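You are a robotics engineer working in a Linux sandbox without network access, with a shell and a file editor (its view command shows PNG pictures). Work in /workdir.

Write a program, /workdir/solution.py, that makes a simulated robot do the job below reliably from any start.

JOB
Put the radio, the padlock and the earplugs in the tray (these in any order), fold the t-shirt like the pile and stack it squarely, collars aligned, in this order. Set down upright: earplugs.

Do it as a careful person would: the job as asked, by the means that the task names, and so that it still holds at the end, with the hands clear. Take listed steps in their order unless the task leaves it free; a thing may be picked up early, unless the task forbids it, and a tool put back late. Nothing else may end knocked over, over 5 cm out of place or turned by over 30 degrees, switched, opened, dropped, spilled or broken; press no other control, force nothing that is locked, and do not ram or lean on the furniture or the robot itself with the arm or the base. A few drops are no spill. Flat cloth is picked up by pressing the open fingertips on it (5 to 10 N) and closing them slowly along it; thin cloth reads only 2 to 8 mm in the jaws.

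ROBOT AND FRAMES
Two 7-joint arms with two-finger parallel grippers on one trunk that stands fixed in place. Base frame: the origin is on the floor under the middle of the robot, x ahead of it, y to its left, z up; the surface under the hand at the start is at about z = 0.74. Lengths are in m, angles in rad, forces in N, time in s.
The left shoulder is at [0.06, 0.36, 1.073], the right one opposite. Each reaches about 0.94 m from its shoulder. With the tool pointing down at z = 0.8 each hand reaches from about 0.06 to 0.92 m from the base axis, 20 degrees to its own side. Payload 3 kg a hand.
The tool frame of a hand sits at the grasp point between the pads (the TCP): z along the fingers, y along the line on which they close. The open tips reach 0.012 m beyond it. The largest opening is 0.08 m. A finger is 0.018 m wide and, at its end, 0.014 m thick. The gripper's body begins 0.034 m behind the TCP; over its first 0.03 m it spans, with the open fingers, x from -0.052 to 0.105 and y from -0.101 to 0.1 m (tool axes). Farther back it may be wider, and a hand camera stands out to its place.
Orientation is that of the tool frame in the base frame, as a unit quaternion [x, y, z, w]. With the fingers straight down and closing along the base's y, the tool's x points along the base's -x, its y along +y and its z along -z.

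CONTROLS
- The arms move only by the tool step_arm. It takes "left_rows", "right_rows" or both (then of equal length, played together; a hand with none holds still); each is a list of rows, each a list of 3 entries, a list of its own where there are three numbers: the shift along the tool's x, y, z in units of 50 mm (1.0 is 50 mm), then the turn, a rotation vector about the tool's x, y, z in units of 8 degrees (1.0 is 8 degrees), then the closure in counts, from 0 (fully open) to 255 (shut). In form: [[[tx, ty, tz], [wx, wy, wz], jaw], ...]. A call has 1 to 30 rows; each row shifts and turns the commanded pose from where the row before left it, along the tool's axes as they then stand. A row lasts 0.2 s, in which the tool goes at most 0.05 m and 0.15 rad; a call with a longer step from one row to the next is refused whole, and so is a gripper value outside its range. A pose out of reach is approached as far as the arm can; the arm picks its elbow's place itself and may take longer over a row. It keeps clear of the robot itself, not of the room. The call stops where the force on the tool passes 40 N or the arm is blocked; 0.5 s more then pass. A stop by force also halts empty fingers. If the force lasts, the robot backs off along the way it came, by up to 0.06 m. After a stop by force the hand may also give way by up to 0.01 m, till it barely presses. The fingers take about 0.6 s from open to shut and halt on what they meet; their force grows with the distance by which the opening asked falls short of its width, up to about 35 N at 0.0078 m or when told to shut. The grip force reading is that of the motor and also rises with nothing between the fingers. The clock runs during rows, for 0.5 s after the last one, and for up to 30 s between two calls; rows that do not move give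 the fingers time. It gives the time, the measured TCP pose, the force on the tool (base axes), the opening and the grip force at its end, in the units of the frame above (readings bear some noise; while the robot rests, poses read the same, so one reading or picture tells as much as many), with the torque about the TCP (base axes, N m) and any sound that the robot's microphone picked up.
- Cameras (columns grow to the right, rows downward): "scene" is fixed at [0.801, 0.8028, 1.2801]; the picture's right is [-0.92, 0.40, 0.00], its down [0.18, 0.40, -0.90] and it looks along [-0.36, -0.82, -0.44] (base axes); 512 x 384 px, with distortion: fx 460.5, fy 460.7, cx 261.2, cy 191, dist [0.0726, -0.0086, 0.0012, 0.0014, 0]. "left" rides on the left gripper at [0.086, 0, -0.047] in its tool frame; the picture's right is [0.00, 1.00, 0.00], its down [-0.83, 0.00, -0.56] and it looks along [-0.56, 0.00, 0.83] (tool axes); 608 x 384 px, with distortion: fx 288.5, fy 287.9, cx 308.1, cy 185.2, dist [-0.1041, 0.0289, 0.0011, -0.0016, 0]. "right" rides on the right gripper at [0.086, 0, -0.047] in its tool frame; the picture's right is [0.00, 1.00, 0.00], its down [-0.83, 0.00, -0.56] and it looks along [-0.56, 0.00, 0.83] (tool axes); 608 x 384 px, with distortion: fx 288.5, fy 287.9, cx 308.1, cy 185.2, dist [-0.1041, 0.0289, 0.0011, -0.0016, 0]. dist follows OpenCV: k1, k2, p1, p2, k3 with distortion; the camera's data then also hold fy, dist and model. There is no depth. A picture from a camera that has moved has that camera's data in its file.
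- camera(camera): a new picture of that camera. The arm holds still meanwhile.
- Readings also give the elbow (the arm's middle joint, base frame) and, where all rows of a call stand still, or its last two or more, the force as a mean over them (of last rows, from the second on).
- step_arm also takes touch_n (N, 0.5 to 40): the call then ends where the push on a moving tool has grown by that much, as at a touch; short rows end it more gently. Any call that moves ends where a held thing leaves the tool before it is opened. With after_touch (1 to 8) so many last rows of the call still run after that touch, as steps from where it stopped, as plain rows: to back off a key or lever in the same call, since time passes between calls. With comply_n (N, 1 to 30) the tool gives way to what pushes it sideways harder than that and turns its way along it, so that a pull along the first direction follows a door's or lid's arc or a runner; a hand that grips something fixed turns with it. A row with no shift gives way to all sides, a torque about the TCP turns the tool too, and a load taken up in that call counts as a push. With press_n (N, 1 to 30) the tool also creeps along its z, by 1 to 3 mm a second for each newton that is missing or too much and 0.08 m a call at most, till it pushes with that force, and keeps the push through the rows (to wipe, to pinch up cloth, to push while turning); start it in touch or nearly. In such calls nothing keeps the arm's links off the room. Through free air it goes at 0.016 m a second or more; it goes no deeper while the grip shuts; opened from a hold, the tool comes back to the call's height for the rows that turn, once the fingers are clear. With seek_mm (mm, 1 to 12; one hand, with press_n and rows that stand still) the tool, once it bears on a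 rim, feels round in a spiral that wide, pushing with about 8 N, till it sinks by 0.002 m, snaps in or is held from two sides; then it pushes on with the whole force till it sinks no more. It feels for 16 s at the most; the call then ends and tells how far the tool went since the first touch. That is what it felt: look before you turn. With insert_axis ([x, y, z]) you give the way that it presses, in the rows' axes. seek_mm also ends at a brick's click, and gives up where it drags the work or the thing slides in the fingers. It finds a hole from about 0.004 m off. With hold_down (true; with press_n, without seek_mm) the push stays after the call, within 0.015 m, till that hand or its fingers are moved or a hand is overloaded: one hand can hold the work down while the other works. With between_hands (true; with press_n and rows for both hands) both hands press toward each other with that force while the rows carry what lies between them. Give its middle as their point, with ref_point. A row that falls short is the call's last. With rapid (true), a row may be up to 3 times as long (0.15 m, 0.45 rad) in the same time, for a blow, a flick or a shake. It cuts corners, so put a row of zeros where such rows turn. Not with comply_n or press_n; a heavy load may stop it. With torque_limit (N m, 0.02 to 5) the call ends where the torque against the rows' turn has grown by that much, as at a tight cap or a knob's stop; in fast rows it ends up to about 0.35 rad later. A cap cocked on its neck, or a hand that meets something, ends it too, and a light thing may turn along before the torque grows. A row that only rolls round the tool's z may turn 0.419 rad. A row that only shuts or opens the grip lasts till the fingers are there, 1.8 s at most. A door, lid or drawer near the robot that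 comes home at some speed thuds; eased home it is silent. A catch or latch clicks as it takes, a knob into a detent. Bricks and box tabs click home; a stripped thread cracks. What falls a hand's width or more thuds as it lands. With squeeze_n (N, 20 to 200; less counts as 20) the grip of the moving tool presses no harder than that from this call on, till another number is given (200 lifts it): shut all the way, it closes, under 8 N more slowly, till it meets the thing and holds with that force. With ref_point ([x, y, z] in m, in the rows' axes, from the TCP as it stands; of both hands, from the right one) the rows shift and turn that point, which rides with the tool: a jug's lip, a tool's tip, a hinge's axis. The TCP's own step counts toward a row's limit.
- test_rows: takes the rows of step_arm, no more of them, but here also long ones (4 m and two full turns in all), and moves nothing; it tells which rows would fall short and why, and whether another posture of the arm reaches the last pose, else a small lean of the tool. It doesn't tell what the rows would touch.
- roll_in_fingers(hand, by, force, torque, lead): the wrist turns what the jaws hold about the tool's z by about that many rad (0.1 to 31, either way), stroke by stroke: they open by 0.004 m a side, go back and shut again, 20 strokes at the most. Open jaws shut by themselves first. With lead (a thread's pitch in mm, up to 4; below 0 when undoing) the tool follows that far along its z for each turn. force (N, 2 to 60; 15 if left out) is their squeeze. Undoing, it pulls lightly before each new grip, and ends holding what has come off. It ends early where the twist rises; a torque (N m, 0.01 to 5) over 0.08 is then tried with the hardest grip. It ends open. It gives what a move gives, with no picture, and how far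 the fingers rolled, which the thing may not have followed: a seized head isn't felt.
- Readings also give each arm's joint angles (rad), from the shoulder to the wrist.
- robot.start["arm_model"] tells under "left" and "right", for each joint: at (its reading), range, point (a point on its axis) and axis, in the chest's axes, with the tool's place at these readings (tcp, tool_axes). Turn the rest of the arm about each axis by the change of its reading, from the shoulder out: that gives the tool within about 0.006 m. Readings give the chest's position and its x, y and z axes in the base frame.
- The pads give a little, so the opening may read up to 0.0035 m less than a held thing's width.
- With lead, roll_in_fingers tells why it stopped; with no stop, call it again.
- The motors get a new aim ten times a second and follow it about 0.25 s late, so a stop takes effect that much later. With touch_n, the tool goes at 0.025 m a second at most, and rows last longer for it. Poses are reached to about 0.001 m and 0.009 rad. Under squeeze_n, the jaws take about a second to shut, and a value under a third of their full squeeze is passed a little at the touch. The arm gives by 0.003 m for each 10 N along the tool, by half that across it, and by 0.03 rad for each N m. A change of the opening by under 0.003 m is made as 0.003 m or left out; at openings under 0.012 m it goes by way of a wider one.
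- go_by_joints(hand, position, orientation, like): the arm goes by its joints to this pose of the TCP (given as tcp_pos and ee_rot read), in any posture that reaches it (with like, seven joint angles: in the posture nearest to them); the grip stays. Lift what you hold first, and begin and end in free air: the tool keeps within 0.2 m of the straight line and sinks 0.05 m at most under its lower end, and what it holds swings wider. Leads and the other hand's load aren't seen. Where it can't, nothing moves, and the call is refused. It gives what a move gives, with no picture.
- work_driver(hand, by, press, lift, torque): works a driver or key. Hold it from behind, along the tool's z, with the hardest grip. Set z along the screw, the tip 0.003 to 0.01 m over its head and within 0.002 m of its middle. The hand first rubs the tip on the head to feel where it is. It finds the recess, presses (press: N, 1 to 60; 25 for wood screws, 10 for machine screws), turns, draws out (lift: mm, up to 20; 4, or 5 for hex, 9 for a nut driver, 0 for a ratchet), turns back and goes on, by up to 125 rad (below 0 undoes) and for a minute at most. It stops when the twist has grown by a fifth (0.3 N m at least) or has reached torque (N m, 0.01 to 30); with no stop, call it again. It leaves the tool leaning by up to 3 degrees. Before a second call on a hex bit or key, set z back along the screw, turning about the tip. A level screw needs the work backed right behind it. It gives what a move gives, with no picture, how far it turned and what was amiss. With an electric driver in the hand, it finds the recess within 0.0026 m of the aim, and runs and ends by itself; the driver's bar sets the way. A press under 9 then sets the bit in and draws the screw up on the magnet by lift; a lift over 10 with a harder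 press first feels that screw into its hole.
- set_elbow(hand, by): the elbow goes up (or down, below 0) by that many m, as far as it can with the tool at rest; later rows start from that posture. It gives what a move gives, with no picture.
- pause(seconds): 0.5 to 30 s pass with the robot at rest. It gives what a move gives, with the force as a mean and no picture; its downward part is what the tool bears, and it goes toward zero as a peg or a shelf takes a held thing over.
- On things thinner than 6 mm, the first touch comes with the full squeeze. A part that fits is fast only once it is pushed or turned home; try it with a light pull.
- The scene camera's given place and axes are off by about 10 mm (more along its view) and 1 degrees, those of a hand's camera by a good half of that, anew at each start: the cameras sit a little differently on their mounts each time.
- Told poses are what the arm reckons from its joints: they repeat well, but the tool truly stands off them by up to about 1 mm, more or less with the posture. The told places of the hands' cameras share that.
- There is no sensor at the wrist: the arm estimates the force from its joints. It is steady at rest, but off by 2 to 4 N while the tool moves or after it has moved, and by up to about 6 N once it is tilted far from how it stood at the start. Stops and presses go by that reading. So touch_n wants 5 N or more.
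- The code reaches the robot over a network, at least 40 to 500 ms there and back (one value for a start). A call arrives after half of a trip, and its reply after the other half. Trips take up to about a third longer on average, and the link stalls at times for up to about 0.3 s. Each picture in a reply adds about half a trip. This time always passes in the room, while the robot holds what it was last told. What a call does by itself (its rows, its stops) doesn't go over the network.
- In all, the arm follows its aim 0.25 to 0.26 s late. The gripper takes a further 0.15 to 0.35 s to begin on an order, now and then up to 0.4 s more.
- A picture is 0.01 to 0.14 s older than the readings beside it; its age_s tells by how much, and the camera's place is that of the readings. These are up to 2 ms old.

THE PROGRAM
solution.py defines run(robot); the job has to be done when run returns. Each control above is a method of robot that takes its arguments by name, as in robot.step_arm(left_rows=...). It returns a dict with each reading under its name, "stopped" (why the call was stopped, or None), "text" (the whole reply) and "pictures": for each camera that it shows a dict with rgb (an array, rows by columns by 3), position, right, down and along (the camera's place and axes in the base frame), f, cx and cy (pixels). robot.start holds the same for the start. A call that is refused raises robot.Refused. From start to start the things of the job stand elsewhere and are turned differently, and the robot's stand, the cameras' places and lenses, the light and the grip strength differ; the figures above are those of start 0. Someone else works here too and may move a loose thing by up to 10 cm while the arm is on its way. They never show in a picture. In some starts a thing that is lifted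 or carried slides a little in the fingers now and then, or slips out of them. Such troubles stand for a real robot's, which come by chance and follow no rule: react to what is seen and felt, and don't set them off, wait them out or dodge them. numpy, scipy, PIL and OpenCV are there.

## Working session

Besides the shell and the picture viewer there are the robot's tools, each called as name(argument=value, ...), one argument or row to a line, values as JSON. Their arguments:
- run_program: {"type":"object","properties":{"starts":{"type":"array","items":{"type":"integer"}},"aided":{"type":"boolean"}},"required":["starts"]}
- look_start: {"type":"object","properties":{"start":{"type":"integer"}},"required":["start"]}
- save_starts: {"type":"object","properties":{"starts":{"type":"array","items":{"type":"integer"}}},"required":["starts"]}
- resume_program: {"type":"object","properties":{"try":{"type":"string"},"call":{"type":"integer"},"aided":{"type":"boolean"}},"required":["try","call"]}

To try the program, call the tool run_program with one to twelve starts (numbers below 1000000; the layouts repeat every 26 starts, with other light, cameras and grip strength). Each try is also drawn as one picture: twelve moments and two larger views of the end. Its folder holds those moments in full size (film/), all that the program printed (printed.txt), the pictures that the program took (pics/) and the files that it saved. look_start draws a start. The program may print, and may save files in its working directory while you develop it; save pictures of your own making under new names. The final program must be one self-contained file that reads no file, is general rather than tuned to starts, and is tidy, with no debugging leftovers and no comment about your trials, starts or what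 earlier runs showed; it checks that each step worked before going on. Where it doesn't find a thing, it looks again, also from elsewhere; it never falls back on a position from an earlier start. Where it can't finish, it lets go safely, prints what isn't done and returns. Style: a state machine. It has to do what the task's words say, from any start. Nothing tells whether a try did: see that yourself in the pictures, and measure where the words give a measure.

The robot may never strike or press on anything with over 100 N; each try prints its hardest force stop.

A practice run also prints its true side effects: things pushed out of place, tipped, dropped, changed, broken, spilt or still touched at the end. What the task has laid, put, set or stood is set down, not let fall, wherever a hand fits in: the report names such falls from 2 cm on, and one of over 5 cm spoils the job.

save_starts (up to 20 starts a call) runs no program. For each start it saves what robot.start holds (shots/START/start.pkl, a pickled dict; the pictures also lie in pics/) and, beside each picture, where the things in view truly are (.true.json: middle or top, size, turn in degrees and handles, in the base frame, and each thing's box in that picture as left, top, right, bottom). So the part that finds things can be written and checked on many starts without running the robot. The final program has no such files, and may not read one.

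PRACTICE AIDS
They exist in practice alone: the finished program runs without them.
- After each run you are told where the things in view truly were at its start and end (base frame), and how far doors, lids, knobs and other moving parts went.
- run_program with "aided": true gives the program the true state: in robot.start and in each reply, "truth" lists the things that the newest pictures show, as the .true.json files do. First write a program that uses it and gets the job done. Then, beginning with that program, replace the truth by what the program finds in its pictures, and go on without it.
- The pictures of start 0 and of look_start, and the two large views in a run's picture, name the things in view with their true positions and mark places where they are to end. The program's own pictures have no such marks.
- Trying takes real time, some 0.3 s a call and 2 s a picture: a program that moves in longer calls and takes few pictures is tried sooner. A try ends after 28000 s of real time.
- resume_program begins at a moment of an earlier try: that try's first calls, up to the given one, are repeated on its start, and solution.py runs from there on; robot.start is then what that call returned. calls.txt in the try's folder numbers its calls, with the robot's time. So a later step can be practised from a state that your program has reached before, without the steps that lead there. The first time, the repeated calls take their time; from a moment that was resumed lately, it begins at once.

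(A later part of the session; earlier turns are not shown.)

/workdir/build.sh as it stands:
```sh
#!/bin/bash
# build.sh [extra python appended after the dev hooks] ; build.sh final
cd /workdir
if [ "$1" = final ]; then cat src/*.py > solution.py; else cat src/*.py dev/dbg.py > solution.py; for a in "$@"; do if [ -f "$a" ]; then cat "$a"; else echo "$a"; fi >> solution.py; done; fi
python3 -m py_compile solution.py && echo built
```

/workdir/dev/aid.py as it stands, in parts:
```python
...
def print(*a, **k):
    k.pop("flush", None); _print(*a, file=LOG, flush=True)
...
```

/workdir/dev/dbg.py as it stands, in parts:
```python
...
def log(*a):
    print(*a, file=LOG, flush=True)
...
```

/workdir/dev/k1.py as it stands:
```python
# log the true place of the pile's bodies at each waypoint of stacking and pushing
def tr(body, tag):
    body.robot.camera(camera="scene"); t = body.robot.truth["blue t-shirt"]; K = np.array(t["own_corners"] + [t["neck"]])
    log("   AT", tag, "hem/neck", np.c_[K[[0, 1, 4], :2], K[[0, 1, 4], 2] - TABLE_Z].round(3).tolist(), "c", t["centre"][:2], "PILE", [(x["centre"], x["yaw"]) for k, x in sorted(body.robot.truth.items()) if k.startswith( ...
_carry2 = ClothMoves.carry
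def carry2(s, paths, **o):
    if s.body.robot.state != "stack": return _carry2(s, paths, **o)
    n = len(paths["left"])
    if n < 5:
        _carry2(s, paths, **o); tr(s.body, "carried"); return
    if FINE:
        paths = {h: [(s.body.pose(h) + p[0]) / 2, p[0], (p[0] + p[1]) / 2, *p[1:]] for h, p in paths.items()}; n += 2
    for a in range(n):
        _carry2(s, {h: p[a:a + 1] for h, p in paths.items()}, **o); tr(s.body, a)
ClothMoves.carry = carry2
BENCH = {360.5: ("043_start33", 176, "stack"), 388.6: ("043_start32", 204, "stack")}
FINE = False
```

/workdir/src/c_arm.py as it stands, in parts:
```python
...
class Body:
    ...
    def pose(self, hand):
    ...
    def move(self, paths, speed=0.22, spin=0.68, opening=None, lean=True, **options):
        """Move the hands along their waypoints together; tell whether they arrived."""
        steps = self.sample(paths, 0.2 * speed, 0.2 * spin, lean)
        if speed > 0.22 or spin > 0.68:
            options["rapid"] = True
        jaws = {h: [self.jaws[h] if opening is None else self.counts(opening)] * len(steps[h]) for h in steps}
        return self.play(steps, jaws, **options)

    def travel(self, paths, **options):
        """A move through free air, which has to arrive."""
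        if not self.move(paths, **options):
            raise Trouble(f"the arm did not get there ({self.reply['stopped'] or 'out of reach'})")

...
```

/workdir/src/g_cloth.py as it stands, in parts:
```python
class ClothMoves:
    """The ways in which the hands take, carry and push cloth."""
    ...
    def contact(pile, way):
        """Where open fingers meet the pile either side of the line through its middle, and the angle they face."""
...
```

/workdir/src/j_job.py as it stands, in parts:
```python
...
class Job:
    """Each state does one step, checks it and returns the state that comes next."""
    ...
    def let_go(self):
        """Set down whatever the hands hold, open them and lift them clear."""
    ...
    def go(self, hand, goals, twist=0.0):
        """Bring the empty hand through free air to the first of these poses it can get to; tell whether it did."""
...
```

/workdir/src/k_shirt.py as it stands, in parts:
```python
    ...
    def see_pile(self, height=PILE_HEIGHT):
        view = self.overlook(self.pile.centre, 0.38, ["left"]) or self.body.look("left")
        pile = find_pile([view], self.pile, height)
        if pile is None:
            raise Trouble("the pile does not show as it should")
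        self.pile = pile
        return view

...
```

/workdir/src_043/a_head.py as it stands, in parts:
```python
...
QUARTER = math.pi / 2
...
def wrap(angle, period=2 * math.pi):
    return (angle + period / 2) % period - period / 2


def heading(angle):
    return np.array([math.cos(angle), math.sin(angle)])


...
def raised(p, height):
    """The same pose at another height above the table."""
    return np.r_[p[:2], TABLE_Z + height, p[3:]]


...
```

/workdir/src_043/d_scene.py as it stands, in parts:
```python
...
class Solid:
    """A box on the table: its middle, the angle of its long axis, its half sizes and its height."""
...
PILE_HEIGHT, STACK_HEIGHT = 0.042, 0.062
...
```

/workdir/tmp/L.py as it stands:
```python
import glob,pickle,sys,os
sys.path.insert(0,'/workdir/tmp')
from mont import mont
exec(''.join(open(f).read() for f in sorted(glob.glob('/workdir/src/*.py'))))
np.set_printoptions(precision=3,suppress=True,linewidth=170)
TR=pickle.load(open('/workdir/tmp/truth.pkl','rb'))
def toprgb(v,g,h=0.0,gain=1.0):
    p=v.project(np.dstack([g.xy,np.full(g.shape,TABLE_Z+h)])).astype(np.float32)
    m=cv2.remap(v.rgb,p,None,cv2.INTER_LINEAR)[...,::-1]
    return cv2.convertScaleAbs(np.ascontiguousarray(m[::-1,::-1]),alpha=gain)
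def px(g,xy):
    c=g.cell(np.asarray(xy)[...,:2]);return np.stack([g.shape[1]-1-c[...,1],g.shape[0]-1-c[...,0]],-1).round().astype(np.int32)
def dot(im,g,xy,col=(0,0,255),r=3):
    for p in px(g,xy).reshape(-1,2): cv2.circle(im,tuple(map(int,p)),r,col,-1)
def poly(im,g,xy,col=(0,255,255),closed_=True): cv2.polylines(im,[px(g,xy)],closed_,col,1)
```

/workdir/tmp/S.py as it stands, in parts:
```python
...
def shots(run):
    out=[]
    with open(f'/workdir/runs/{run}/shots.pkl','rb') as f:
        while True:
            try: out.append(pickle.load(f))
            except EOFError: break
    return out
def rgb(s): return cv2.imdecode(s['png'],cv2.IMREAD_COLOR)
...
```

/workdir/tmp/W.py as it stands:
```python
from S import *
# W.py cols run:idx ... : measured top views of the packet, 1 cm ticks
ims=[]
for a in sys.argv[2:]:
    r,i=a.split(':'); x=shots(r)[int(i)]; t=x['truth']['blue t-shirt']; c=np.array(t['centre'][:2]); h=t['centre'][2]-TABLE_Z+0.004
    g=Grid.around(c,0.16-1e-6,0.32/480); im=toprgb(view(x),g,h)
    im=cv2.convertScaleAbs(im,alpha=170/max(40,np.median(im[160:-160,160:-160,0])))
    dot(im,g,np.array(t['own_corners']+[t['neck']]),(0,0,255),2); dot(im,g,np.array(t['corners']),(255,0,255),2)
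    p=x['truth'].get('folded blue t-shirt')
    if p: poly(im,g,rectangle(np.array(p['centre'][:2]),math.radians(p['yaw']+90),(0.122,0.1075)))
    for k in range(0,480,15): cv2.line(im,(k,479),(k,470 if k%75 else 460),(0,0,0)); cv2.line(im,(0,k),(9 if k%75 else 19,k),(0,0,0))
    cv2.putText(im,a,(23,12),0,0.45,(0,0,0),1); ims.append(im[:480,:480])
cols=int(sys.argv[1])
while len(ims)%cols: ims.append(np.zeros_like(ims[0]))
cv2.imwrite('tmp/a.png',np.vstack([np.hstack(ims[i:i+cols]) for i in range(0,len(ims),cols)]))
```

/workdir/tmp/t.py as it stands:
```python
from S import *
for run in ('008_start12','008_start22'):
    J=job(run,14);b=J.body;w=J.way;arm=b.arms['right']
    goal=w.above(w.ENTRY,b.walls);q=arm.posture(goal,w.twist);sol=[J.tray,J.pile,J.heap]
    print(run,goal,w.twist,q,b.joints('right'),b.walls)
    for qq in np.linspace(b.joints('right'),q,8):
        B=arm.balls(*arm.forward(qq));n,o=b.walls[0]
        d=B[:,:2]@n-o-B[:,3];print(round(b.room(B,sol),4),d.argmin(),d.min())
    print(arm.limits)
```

```bash
cd /workdir && export PYTHONPATH=$PYTHONPATH:tmp && cut -c1-260 runs/050_start33/log.txt | tail -45; python3 tmp/W.py 2 050_start33:0 050_start33:1
```

```text
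  #180 [370.2|60] step n=11 {'press_n': 8} l:[0.59  0.072 0.76 ] g7.3 F[-2.  0.  7.] r:[ 0.593 -0.084  0.762] g7.0 F[-2.  2.  7.] 
  #181 [373.2|128] step n=11  l:[0.689 0.078 1.013] g7.0 F[ 0. -1. -2.] r:[ 0.692 -0.086  1.013] g7.0 F[ 0.  3. -2.] 
   AT carried hem/neck [[0.688, 0.035, 0.034], [0.681, -0.018, 0.068], [0.726, -0.004, 0.056]] c [0.698, -0.004] PILE [([0.495, 0.287, 0.771], -81.0), ([0.504, 0.297, 0.75], -84.0)]
  #183 [377.1|208] step n=14  l:[0.602 0.382 1.017] g7.0 F[-1. -2. -0.] r:[0.624 0.221 1.017] g6.6 F[0. 2. 0.] 
   AT carried hem/neck [[0.625, 0.344, 0.039], [0.619, 0.289, 0.072], [0.649, 0.308, 0.06]] c [0.624, 0.304] PILE [([0.495, 0.287, 0.771], -81.0), ([0.504, 0.297, 0.75], -84.0)]
  #185 [378.9|241] step n=2  l:[0.595 0.382 0.99 ] g7.0 F[ 1. -0. -0.] r:[0.615 0.221 0.99 ] g6.6 F[1. 3. 0.] 
   AT 0 hem/neck [[0.638, 0.349, 0.018], [0.625, 0.289, 0.048], [0.641, 0.305, 0.033]] c [0.618, 0.303] PILE [([0.495, 0.287, 0.771], -81.0), ([0.504, 0.297, 0.75], -84.0)]
  #187 [380.6|288] step n=3  l:[0.553 0.375 0.96 ] g7.0 F[-0. -1. -1.] r:[0.574 0.215 0.96 ] g6.6 F[1. 2. 1.] 
   AT 1 hem/neck [[0.639, 0.35, 0.014], [0.622, 0.288, 0.043], [0.636, 0.308, 0.016]] c [0.587, 0.298] PILE [([0.495, 0.287, 0.771], -81.0), ([0.504, 0.297, 0.75], -84.0)]
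  #189 [382.4|329] step n=3  l:[0.504 0.37  0.93 ] g7.0 F[ 0. -1.  0.] r:[0.523 0.21  0.93 ] g6.6 F[3. 3. 2.] 
   AT 2 hem/neck [[0.639, 0.351, 0.015], [0.622, 0.288, 0.044], [0.643, 0.308, 0.018]] c [0.56, 0.296] PILE [([0.495, 0.287, 0.771], -81.0), ([0.504, 0.297, 0.75], -84.0)]
  #191 [384.4|372] step n=4  l:[0.449 0.364 0.89 ] g7.0 F[-1. -1. -1.] r:[0.469 0.202 0.89 ] g6.6 F[ 2.  3. -1.] 
   AT 3 hem/neck [[0.633, 0.348, 0.03], [0.607, 0.286, 0.051], [0.636, 0.306, 0.035]] c [0.529, 0.291] PILE [([0.495, 0.287, 0.771], -81.0), ([0.504, 0.297, 0.75], -84.0)]
  #193 [386.5|418] step n=4  l:[0.404 0.359 0.84 ] g7.0 F[-0.  1.  1.] r:[0.425 0.199 0.84 ] g6.6 F[2. 3. 1.] 
   AT 4 hem/neck [[0.618, 0.346, 0.049], [0.587, 0.283, 0.051], [0.616, 0.303, 0.047]] c [0.5, 0.288] PILE [([0.495, 0.287, 0.771], -81.0), ([0.504, 0.297, 0.75], -84.0)]
  #195 [388.3|458] step n=2  l:[0.385 0.356 0.812] g7.0 F[-1. -1.  0.] r:[0.405 0.195 0.812] g6.6 F[2. 1. 1.] 
   AT 5 hem/neck [[0.606, 0.344, 0.054], [0.575, 0.281, 0.051], [0.599, 0.301, 0.049]] c [0.485, 0.285] PILE [([0.495, 0.287, 0.771], -81.0), ([0.504, 0.297, 0.75], -84.0)]
  #197 [390.0|497] step n=3  l:[0.385 0.356 0.815] g40.3 F[-0. -0. -1.] r:[0.405 0.195 0.816] g39.9 F[ 0.  1. -1.] 
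  #198 [391.8|520] step n=5  l:[0.383 0.357 0.941] g40.3 F[-2.  1. -0.] r:[0.404 0.195 0.94 ] g39.9 F[2. 1. 0.] 
STATE check_stack after #198 cpu 1.3
  #199 [394.6|524] go_b n= {'hand': 'right'} l:[0.384 0.357 0.94 ] g40.3 F[-2. -1. -1.] r:[ 0.42  -0.32   1.081] g39.9 F[1. 4. 0.] 
  #200 [396.8|527] go_b n= {'hand': 'left'} l:[0.493 0.31  1.12 ] g40.3 F[-1.  1. -0.] r:[ 0.42 -0.32  1.08] g39.9 F[1. 2. 1.] 
  #201 look left shot 0
   SHIRT -> return_pile [[0.606, 0.343, 0.053], [0.576, 0.281, 0.05], [0.513, 0.239, 0.055], [0.455, 0.385, 0.057], [0.6, 0.3, 0.049]] open 0.29 top 0.817 c [0.486, 0.285] PILE [([0.495, 0.287], -81.0), ([0.504, 0.297], -84.0)]
   area 0.0476 sheet (array([ 0.582, -0.005]), array([0.477, 0.352]), 0.011) packet (array([ 0.672, -0.004]), array([0.23 , 0.208]), np.float64(0.019)) pile (array([0.486, 0.285]), array([0.244, 0.218]), np.float64(0.052)) goal (array([0.495, 0.288]), array([0
STATE return_pile after #201 cpu 1.7
  #202 [400.1|533] go_b n= {'hand': 'left'} l:[0.459 0.13  0.91 ] g40.3 F[-0.  0. -0.] r:[ 0.42  -0.319  1.08 ] g39.9 F[-1.  1.  2.] 
  #203 [401.5|534] step n=3 {'rapid': True} l:[0.459 0.131 0.83 ] g80.1 F[-2.  1.  0.] 
  #204 [402.8|536] step n=2  l:[0.459 0.13  0.795] g80.1 F[-1.  0. -0.] 
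  #205 [404.9|538] step n=1 {'touch_n': 8} l:[0.459 0.13  0.761] g80.1 F[-1.  2.  1.] 
  #206 [409.3|585] step n=4 {'touch_n': 16} l:[0.474 0.208 0.762] g80.1 F[-0.  1.  1.] stopped in row 3 (left hand): the force on the tool changed by as much
  #207 [410.2|590] step n=1  l:[0.472 0.2   0.76 ] g80.1 F[-1.  1.  0.] 
  #208 [412.9|622] step n=2 {'touch_n': 16} l:[0.48  0.236 0.761] g80.1 F[-1.  1.  1.] stopped in row 2 (left hand): the force on the tool changed by as much
  #209 [413.9|625] step n=1  l:[0.479 0.227 0.76 ] g80.1 F[-0.  0. -1.] 
  #210 [416.1|644] step n=1 {'touch_n': 16} l:[0.483 0.251 0.762] g80.1 F[-0.  2. -0.] stopped in row 1 (left hand): the force on the tool changed by as much
  #211 [417.0|646] step n=1  l:[0.482 0.244 0.76 ] g80.1 F[-0. -0.  0.] 
  #212 [418.5|658] step n=1 {'touch_n': 16} l:[0.485 0.259 0.762] g80.1 F[-2. -1.  5.] 
  #213 [420.3|665] step n=5  l:[0.481 0.241 0.908] g80.1 F[-0.  1.  0.] 
  #214 [422.3|667] go_b n= {'hand': 'left'} l:[0.505 0.407 1.12 ] g80.1 F[-1.  0. -1.] r:[ 0.42  -0.319  1.08 ] g39.9 F[0. 1. 0.] 
  #215 look left shot 1
   SHIRT -> return_pile [[0.62, 0.45, 0.053], [0.59, 0.386, 0.05], [0.528, 0.344, 0.055], [0.469, 0.49, 0.055], [0.614, 0.406, 0.049]] open 0.29 top 0.816 c [0.5, 0.39] PILE [([0.509, 0.38], -80.0), ([0.517, 0.38], -84.0)]
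   area 0.0476 sheet (array([ 0.582, -0.005]), array([0.477, 0.352]), 0.011) packet (array([ 0.672, -0.004]), array([0.23 , 0.208]), np.float64(0.019)) pile (array([0.503, 0.389]), array([0.239, 0.216]), np.float64(0.068)) goal (array([0.495, 0.288]), array([0
STATE return_pile after #215 cpu 2.3
   SHIRT -> finish [[0.62, 0.45, 0.053], [0.59, 0.386, 0.05], [0.528, 0.344, 0.055], [0.469, 0.49, 0.055], [0.614, 0.406, 0.049]] open 0.29 top 0.816 c [0.5, 0.39] PILE [([0.509, 0.38], -80.0), ([0.517, 0.38], -84.0)]
   area 0.0476 sheet (array([ 0.582, -0.005]), array([0.477, 0.352]), 0.011) packet (array([ 0.672, -0.004]), array([0.23 , 0.208]), np.float64(0.019)) pile (array([0.503, 0.389]), array([0.239, 0.216]), np.float64(0.068)) goal (array([0.495, 0.288]), array([0
```

View /workdir/tmp/a.png

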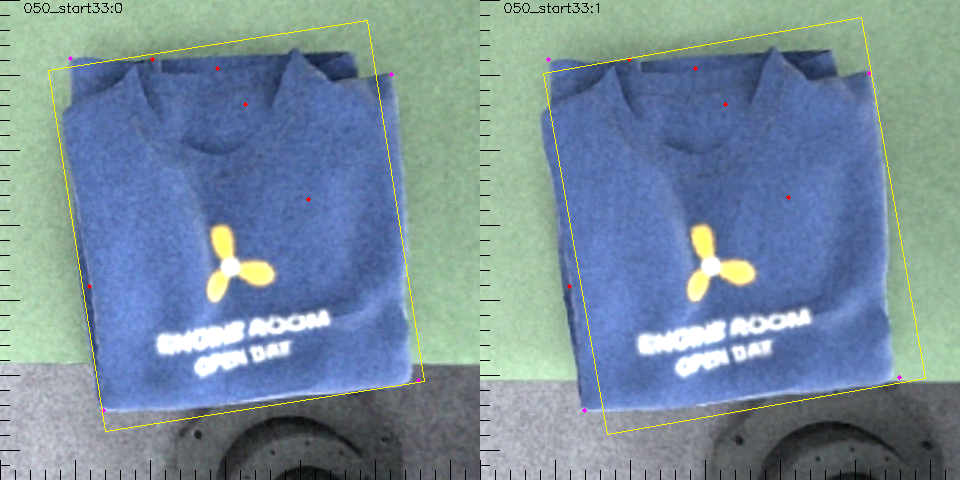

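```bash
cd /workdir && cut -c1-220 runs/049_start33/log.txt | grep -v go_b | head -60; cat start0/pics/000_scene.true.json 2>/dev/null | head -5; python3 - <<'E'
import json,glob
f=sorted(glob.glob('/workdir/shots/7/pics/*scene*.true.json'))[0]
for t in json.load(open(f)):
    if 'folded' in t['name']: print(t)
E
```

```text
STATE return_pile after #176 cpu 0.5
PUSH 0.021 0.6 0.07 False
  #178 [365.0|6] step n=2 {'rapid': True} l:[0.513 0.145 0.83 ] g80.1 F[-2.  1.  1.] 
  #179 [366.6|7] step n=4  l:[0.512 0.144 0.761] g80.1 F[-0.  0.  1.] 
  #180 [368.6|11] step n=6  l:[0.503 0.224 0.762] g80.1 F[-0. -2.  3.] 
   P end [([0.486, 0.34, 0.771], -80.0, 0), ([0.496, 0.342, 0.75], -81.0, 0)]
  #183 look right shot 0
  #184 [376.3|28] step n=2  r:[0.333 0.183 0.91 ] g80.1 F[1. 2. 0.] 
  #186 [381.8|37] step n=5  l:[0.505 0.204 0.908] g80.1 F[-0.  1. -1.] 
PUSH 0.021 0.6 0.03 False
  #187 [382.8|38] step n=1  l:[0.507 0.194 0.911] g80.1 F[-0.  1. -1.] 
  #188 [384.2|39] step n=2 {'rapid': True} l:[0.507 0.195 0.83 ] g80.1 F[-2.  1.  1.] 
  #189 [385.7|40] step n=4  l:[0.507 0.194 0.761] g80.1 F[-1.  1.  1.] 
  #190 [388.9|44] step n=12  l:[0.499 0.261 0.763] g80.1 F[-3. -5.  9.] 
   P end [([0.482, 0.377, 0.771], -79.0, 0), ([0.491, 0.378, 0.75], -80.0, 0)]
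  #192 [391.1|48] step n=5  l:[0.501 0.243 0.906] g80.1 F[ 0.  1. -1.] 
PUSH 0.021 0.3 0.07 False
  #194 [393.6|50] step n=2 {'rapid': True} l:[0.502 0.231 0.829] g80.1 F[-0. -0. -1.] 
  #195 [395.2|51] step n=4  l:[0.502 0.231 0.762] g80.1 F[-1.  1. -0.] 
  #196 [397.2|53] step n=6  l:[0.495 0.299 0.766] g80.1 F[ 1. -4.  7.] 
   P end [([0.479, 0.415, 0.771], -79.0, 0), ([0.488, 0.417, 0.75], -80.0, 0)]
  #198 [399.3|55] step n=5  l:[0.496 0.282 0.906] g80.1 F[-1.  1. -0.] 
PUSH 0.018 0.0 0.07 False
  #200 [402.0|57] step n=2 {'rapid': True} l:[0.498 0.27  0.83 ] g80.1 F[-1.  1. -0.] 
  #201 [403.6|58] step n=4  l:[0.497 0.269 0.758] g80.1 F[-1. -1. -1.] 
  #202 [405.6|60] step n=6  l:[0.49  0.339 0.759] g80.1 F[-1. -1.  0.] 
   P end [([0.475, 0.456, 0.771], -79.0, 0), ([0.484, 0.458, 0.75], -80.0, 0)]
  #204 [407.7|63] step n=5  l:[0.493 0.318 0.909] g80.1 F[-1.  0. -1.] 
   SHIRT -> finish [[0.769, 0.023, 0.011], [0.744, -0.015, 0.008], [0.684, -0.051, 0.013], [0.629, 0.098, 0.019], [0.784, 0.003, 0.008]] open 0.27 top 0.781 c [0.664, -0.004] PILE [([0.475, 0.456], -79.0), ([0.484, 0.458
   area 0.0476 sheet (array([ 0.582, -0.005]), array([0.477, 0.352]), 0.011) packet (array([ 0.672, -0.004]), array([0.23 , 0.208]), np.float64(0.019)) pile (array([0.476, 0.452]), array([0.233, 0.2  ]), np.float64(0.118Traceback (most recent call last):
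  File "<stdin>", line 4, in <module>
TypeError: string indices must be integers, not 'str'
```

```bash
cd /workdir && export PYTHONPATH=$PYTHONPATH:tmp && python3 - <<'E'
from S import *
S=shots('049_start33'); im=rgb(S[0])[::-1,::-1,::-1].copy()
im=cv2.convertScaleAbs(cv2.resize(im,None,fx=2,fy=2,interpolation=cv2.INTER_CUBIC),alpha=1.3)
cv2.imwrite('tmp/a.png',im)
E
```

```text
(no output)
```

View /workdir/tmp/a.png

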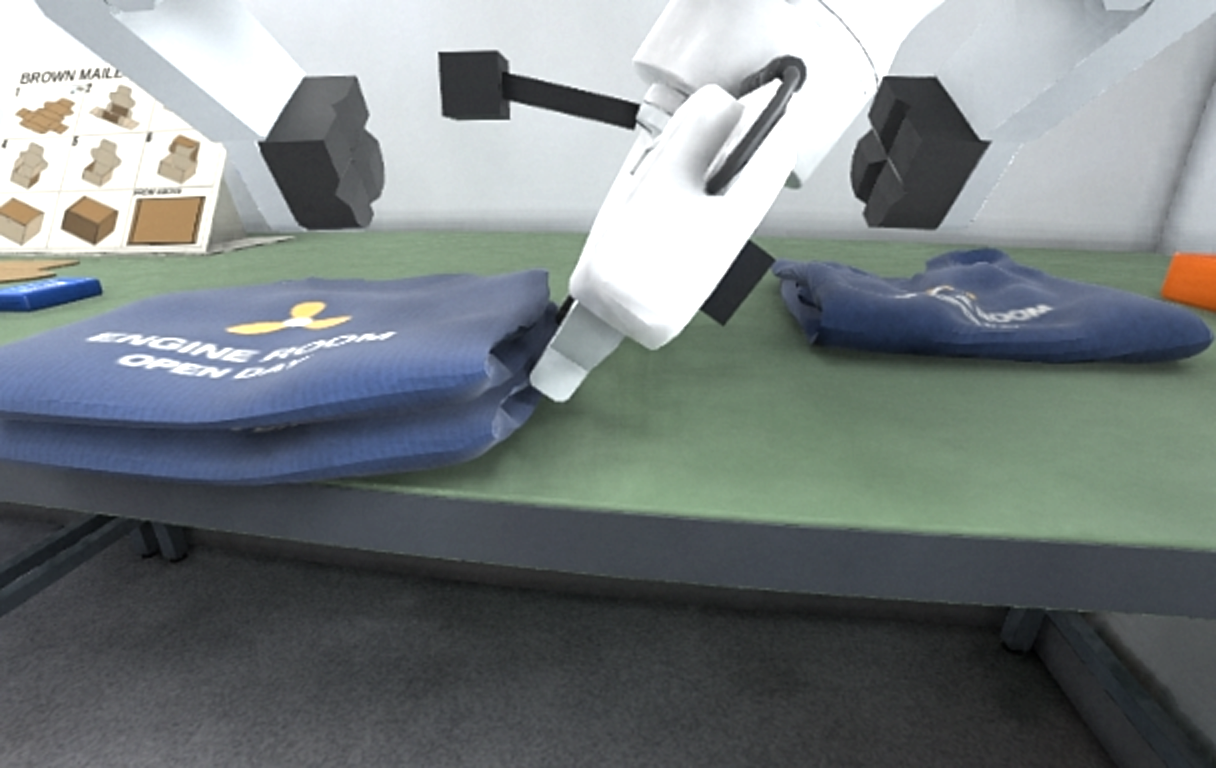

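```bash
cd /workdir && cat > dev/k2.py <<'E'
ClothMoves.carry = _carry2
def probe(s):
    body = s.body
    def PT(tag):
        body.robot.camera(camera="scene"); t = body.robot.truth
        low, top, sh = np.array(t["folded blue t-shirt low"]["centre"][:2]), np.array(t["folded blue t-shirt"]["centre"][:2]), np.array(t["blue t-shirt"]["centre"][:2])
        log("   P", tag, "low", low, "top-low", top - low, "shirt-low", sh - low, "yaws", t["folded blue t-shirt low"]["yaw"], t["folded blue t-shirt"]["yaw"])
        s.pile = Solid(low, math.radians(t["folded blue t-shirt low"]["yaw"] + 90), (0.122, 0.1075), 0.062)
    def push(side, h, lean, flip, gap, length=0.045):
        forward = wrap(s.pile.angle, QUARTER); way = heading(forward + side * QUARTER)
        touch, facing = s.cloth.contact(s.pile, way)
        start = pose(touch - (0.009 + 0.008 * lean + gap) * way, h, wrap(facing) - flip * math.pi, -lean if flip else lean)
        log("PUSH side", side, "h", h, "lean", lean, "flip", flip, "gap", gap)
        if not s.go("left", [raised(start, 0.17)]):
            start[3] += 2 * math.pi
            if not s.go("left", [raised(start, 0.17)]): return log("no way")
        body.travel({"left": [raised(start, 0.09)]}, speed=0.35, opening=0.08); body.move({"left": [raised(start, 0.055)]}, speed=0.12); body.move({"left": [start]}, touch_n=12)
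        d = np.r_[way, 0, 0, 0, 0]
        body.move({"left": [start + (gap + length) * d]}, speed=0.05)
        here = body.pose("left")
        body.travel({"left": [here - (0.01 if lean else 0.002) * d, raised(here - (0.01 if lean else 0.002) * d, 0.17)]}, speed=0.15)
        PT("end")
    PT("first")
    for a in TRIALS:
        try: push(*a)
        except (Trouble, body.robot.Refused) as e: log("failed", e); s.let_go()
    s.see_pile(STACK_HEIGHT)
    return "finish"
Job.return_pile = probe
TRIALS = [(0, 0.021, 0.0, 0, 0.012), (1, 0.021, 0.0, 0, 0.012), (1, 0.0165, 0.3, 1, 0.02), (1, 0.0165, 0.45, 1, 0.02), (1, 0.0165, 0.6, 1, 0.02), (0, 0.0165, 0.3, 1, 0.02), (0, 0.019, 0.0, 0, 0.008)]
E
./build.sh dev/t.py dev/k1.py dev/k2.py
```

```text
built
```

resume_program(
  try="043_start33",
  call=176,
  aided=true,
)

```text
start 33: the program ran to its end; ended at 466 s after 57 calls; force stops 0; side effects: shirt pile was pushed out of place; picture: runs/051_start33/film.png
truly, at the start (base frame, m): radio middle [0.529, 0.037, 0.755], turned 14.0 degrees; shirt tray top [0.69, -0.35, 0.744], turned -90.0 degrees; padlock middle [0.51, -0.205, 0.75], turned -68.0 degrees; earplugs middle [0.557, 0.245, 0.762], turned 102.0 degrees; blue t-shirt middle [0.701, 0.033, 0.77], its own corners (two of the hem, then the upper outer ends) [[0.62, 0.04, 0.742], [0.694, 0.003, 0.744], [0.703, -0.053, 0.741], [0.631, 0.112, 0.741]], the middle of its top edge [0.802, 0.026, 0.749], 18% lying open; tray middle [0.69, -0.35, 0.76], turned -90.0 degrees; folded blue t-shirt middle [0.657, 0.434, 0.771], turned -75.0 degrees; folded blue t-shirt middle [0.667, 0.447, 0.75], turned -78.0 degrees
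truly, at the end (base frame, m): radio middle [0.725, -0.361, 0.759], turned -1.0 degrees; shirt tray top [0.69, -0.35, 0.744], turned -90.0 degrees; padlock middle [0.643, -0.385, 0.754], turned -90.0 degrees; earplugs middle [0.645, -0.335, 0.766], turned 146.0 degrees; blue t-shirt middle [0.541, 0.496, 0.794], its own corners (two of the hem, then the upper outer ends) [[0.639, 0.582, 0.79], [0.65, 0.5, 0.788], [0.585, 0.448, 0.796], [0.483, 0.585, 0.796]], the middle of its top edge [0.645, 0.549, 0.788], 29% lying open; folded blue t-shirt middle [0.547, 0.497, 0.771], turned -66.0 degrees; folded blue t-shirt middle [0.55, 0.496, 0.75], turned -68.0 degrees; tray middle [0.69, -0.35, 0.76], turned -90.0 degrees; bus coupler middle [0.505, 0.707, 0.748], turned -2.0 degrees; licence key case middle [0.62, 0.707, 0.748], turned 3.0 degrees
Not done: the pile not back in its place
```

```bash
cd /workdir; cut -c1-220 runs/051_start33/log.txt | grep -v go_b | tail -70
```

```text
STATE stack after #176 cpu 0.7
  #177 [363.5|5] step n=4 {'rapid': True} l:[0.589 0.11  0.99 ] g80.1 F[-0.  0. -1.] r:[ 0.593 -0.125  0.991] g80.1 F[ 1.  1. -0.] 
  #178 [365.6|9] step n=3 {'rapid': True} l:[0.565 0.073 0.8  ] g46.9 F[-1. -1. -0.] r:[ 0.568 -0.084  0.8  ] g46.9 F[ 1.  1. -1.] 
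  #179 [366.8|20] step n=2  l:[0.566 0.072 0.764] g46.9 F[-2. -1.  3.] r:[ 0.569 -0.084  0.763] g47.3 F[2. 2. 4.] 
  #180 [369.7|74] step n=11 {'press_n': 8} l:[0.59  0.071 0.761] g8.0 F[-3.  0.  7.] r:[ 0.593 -0.084  0.762] g7.3 F[-3.  2.  7.] 
  #181 [372.7|113] step n=11  l:[0.69  0.076 1.012] g7.7 F[-1.  0. -1.] r:[ 0.692 -0.086  1.014] g6.3 F[ 0.  2. -1.] 
  #182 [376.3|151] step n=14  l:[0.603 0.382 1.018] g7.7 F[-2. -1. -1.] r:[0.624 0.221 1.018] g6.3 F[ 1.  0. -1.] 
  #183 [380.8|210] step n=18  l:[0.384 0.356 0.812] g7.7 F[-0. -0. -0.] r:[0.404 0.196 0.812] g6.3 F[2. 1. 2.] 
  #184 [382.2|228] step n=3  l:[0.384 0.356 0.816] g39.5 F[-1.  0. -1.] r:[0.404 0.196 0.816] g40.3 F[ 2.  0. -1.] 
  #185 [384.7|241] step n=5  l:[0.385 0.357 0.939] g39.5 F[-1.  1. -1.] r:[0.405 0.196 0.94 ] g40.3 F[0. 1. 1.] 
STATE check_stack after #185 cpu 1.0
  #188 look left shot 0
   SHIRT -> return_pile [[0.604, 0.344, 0.052], [0.593, 0.263, 0.048], [0.519, 0.229, 0.056], [0.454, 0.387, 0.056], [0.601, 0.311, 0.048]] open 0.29 top 0.818 c [0.488, 0.286] PILE [([0.495, 0.287], -81.0), ([0.504, 0.2
   area 0.0476 sheet (array([ 0.582, -0.005]), array([0.477, 0.352]), 0.011) packet (array([ 0.672, -0.004]), array([0.23 , 0.208]), np.float64(0.019)) pile (array([0.487, 0.286]), array([0.242, 0.22 ]), np.float64(0.082
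STATE return_pile after #188 cpu 1.4
   P first low [0.504 0.297] top-low [-0.009 -0.01 ] shirt-low [-0.016 -0.011] yaws -84.0 -81.0
PUSH side 0 h 0.021 lean 0.0 flip 0 gap 0.012
  #191 [395.9|257] step n=2 {'rapid': True} l:[0.36  0.282 0.83 ] g79.8 F[-1. -0. -1.] 
  #192 [397.1|261] step n=2  l:[0.361 0.282 0.795] g79.8 F[-0.  1. -1.] 
  #193 [399.2|272] step n=1 {'touch_n': 12} l:[0.36  0.282 0.761] g79.8 F[-1.  0.  1.] 
  #194 [401.3|296] step n=6  l:[0.417 0.289 0.761] g79.8 F[-0.  0.  0.] 
  #195 [403.2|312] step n=6  l:[0.415 0.288 0.91 ] g79.8 F[-0.  0. -0.] 
   P end low [0.55  0.308] top-low [-0.004 -0.01 ] shirt-low [-0.009 -0.012] yaws -81.0 -79.0
PUSH side 1 h 0.021 lean 0.0 flip 0 gap 0.012
  #198 [408.3|321] step n=2 {'rapid': True} l:[0.57  0.181 0.83 ] g79.8 F[-1.  0. -1.] 
  #199 [409.5|332] step n=2  l:[0.571 0.18  0.795] g79.8 F[-2.  0.  1.] 
  #200 [411.6|361] step n=1 {'touch_n': 12} l:[0.57  0.181 0.761] g79.8 F[-1. -1.  1.] 
  #201 [413.6|393] step n=6  l:[0.561 0.237 0.761] g79.8 F[-0. -1. -1.] 
  #202 [415.6|411] step n=6  l:[0.562 0.236 0.909] g79.8 F[-0.  1. -0.] 
   P end low [0.541 0.354] top-low [-0.005 -0.004] shirt-low [-0.01  -0.005] yaws -79.0 -77.0
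PUSH side 1 h 0.0165 lean 0.3 flip 1 gap 0.02
  #205 [421.8|418] step n=2 {'rapid': True} l:[0.568 0.217 0.83 ] g79.8 F[-1.  1.  1.] 
  #206 [422.9|421] step n=2  l:[0.568 0.216 0.795] g79.8 F[-1.  2. -1.] 
  #207 [425.2|424] step n=1 {'touch_n': 12} l:[0.567 0.217 0.757] g79.8 F[-0. -0. -0.] 
  #208 [427.4|442] step n=7  l:[0.555 0.281 0.756] g79.8 F[-1.  0.  1.] 
  #209 [429.6|456] step n=7  l:[0.558 0.271 0.91 ] g79.8 F[-0.  1. -1.] 
   P end low [0.533 0.401] top-low [-0.005 -0.005] shirt-low [-0.01  -0.006] yaws -77.0 -75.0
PUSH side 1 h 0.0165 lean 0.45 flip 1 gap 0.02
  #212 [432.3|460] step n=2 {'rapid': True} l:[0.565 0.264 0.83 ] g79.8 F[-1.  1.  1.] 
  #213 [433.5|461] step n=2  l:[0.565 0.264 0.795] g79.8 F[-1. -0.  1.] 
  #214 [435.8|464] step n=1 {'touch_n': 12} l:[0.564 0.264 0.756] g79.8 F[-0.  1. -0.] 
  #215 [438.0|481] step n=7  l:[0.551 0.325 0.76 ] g79.8 F[ 0. -6.  8.] 
  #216 [440.0|495] step n=6  l:[0.551 0.318 0.906] g79.8 F[-1.  1. -1.] 
   P end low [0.523 0.442] top-low [-0.004 -0.004] shirt-low [-0.009 -0.006] yaws -74.0 -72.0
PUSH side 1 h 0.0165 lean 0.6 flip 1 gap 0.02
  #219 [442.9|500] step n=2 {'rapid': True} l:[0.562 0.306 0.83 ] g79.8 F[-0.  0.  0.] 
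  #220 [444.1|502] step n=2  l:[0.562 0.306 0.796] g79.8 F[-2.  0.  1.] 
  #221 [446.4|504] step n=1 {'touch_n': 12} l:[0.562 0.306 0.756] g79.8 F[-1.  1.  1.] 
  #222 [448.6|520] step n=7  l:[0.544 0.367 0.76 ] g79.8 F[ 1. -2.  2.] 
  #223 [450.6|531] step n=6  l:[0.547 0.359 0.907] g79.8 F[-1.  2. -1.] 
   P end low [0.508 0.478] top-low [-0.004 -0.002] shirt-low [-0.01  -0.002] yaws -71.0 -69.0
PUSH side 0 h 0.0165 lean 0.3 flip 1 gap 0.02
no way
PUSH side 0 h 0.019 lean 0.0 flip 0 gap 0.008
  #226 [454.4|538] step n=2 {'rapid': True} l:[0.376 0.433 0.83 ] g79.8 F[-1.  0. -0.] 
  #227 [455.6|540] step n=2  l:[0.377 0.433 0.795] g79.8 F[-1. -0.  0.] 
  #228 [457.7|549] step n=1 {'touch_n': 12} l:[0.376 0.432 0.758] g79.8 F[-1.  0. -0.] 
  #229 [459.7|570] step n=6  l:[0.427 0.451 0.76 ] g79.8 F[-2.  1. -0.] 
  #230 [462.6|584] step n=7  l:[0.425 0.449 0.91 ] g79.8 F[-1.  1. -1.] 
   P end low [0.55  0.496] top-low [-0.003  0.001] shirt-low [-0.009  0.   ] yaws -68.0 -66.0
  #233 look left shot 1
   SHIRT -> finish [[0.639, 0.582, 0.05], [0.65, 0.5, 0.048], [0.585, 0.448, 0.056], [0.483, 0.585, 0.056], [0.645, 0.549, 0.048]] open 0.29 top 0.816 c [0.541, 0.496] PILE [([0.547, 0.497], -66.0), ([0.55, 0.496], -68.0
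   area 0.0476 sheet (array([ 0.582, -0.005]), array([0.477, 0.352]), 0.011) packet (array([ 0.672, -0.004]), array([0.23 , 0.208]), np.float64(0.019)) pile (array([0.544, 0.493]), array([0.226, 0.217]), np.float64(0.344
```

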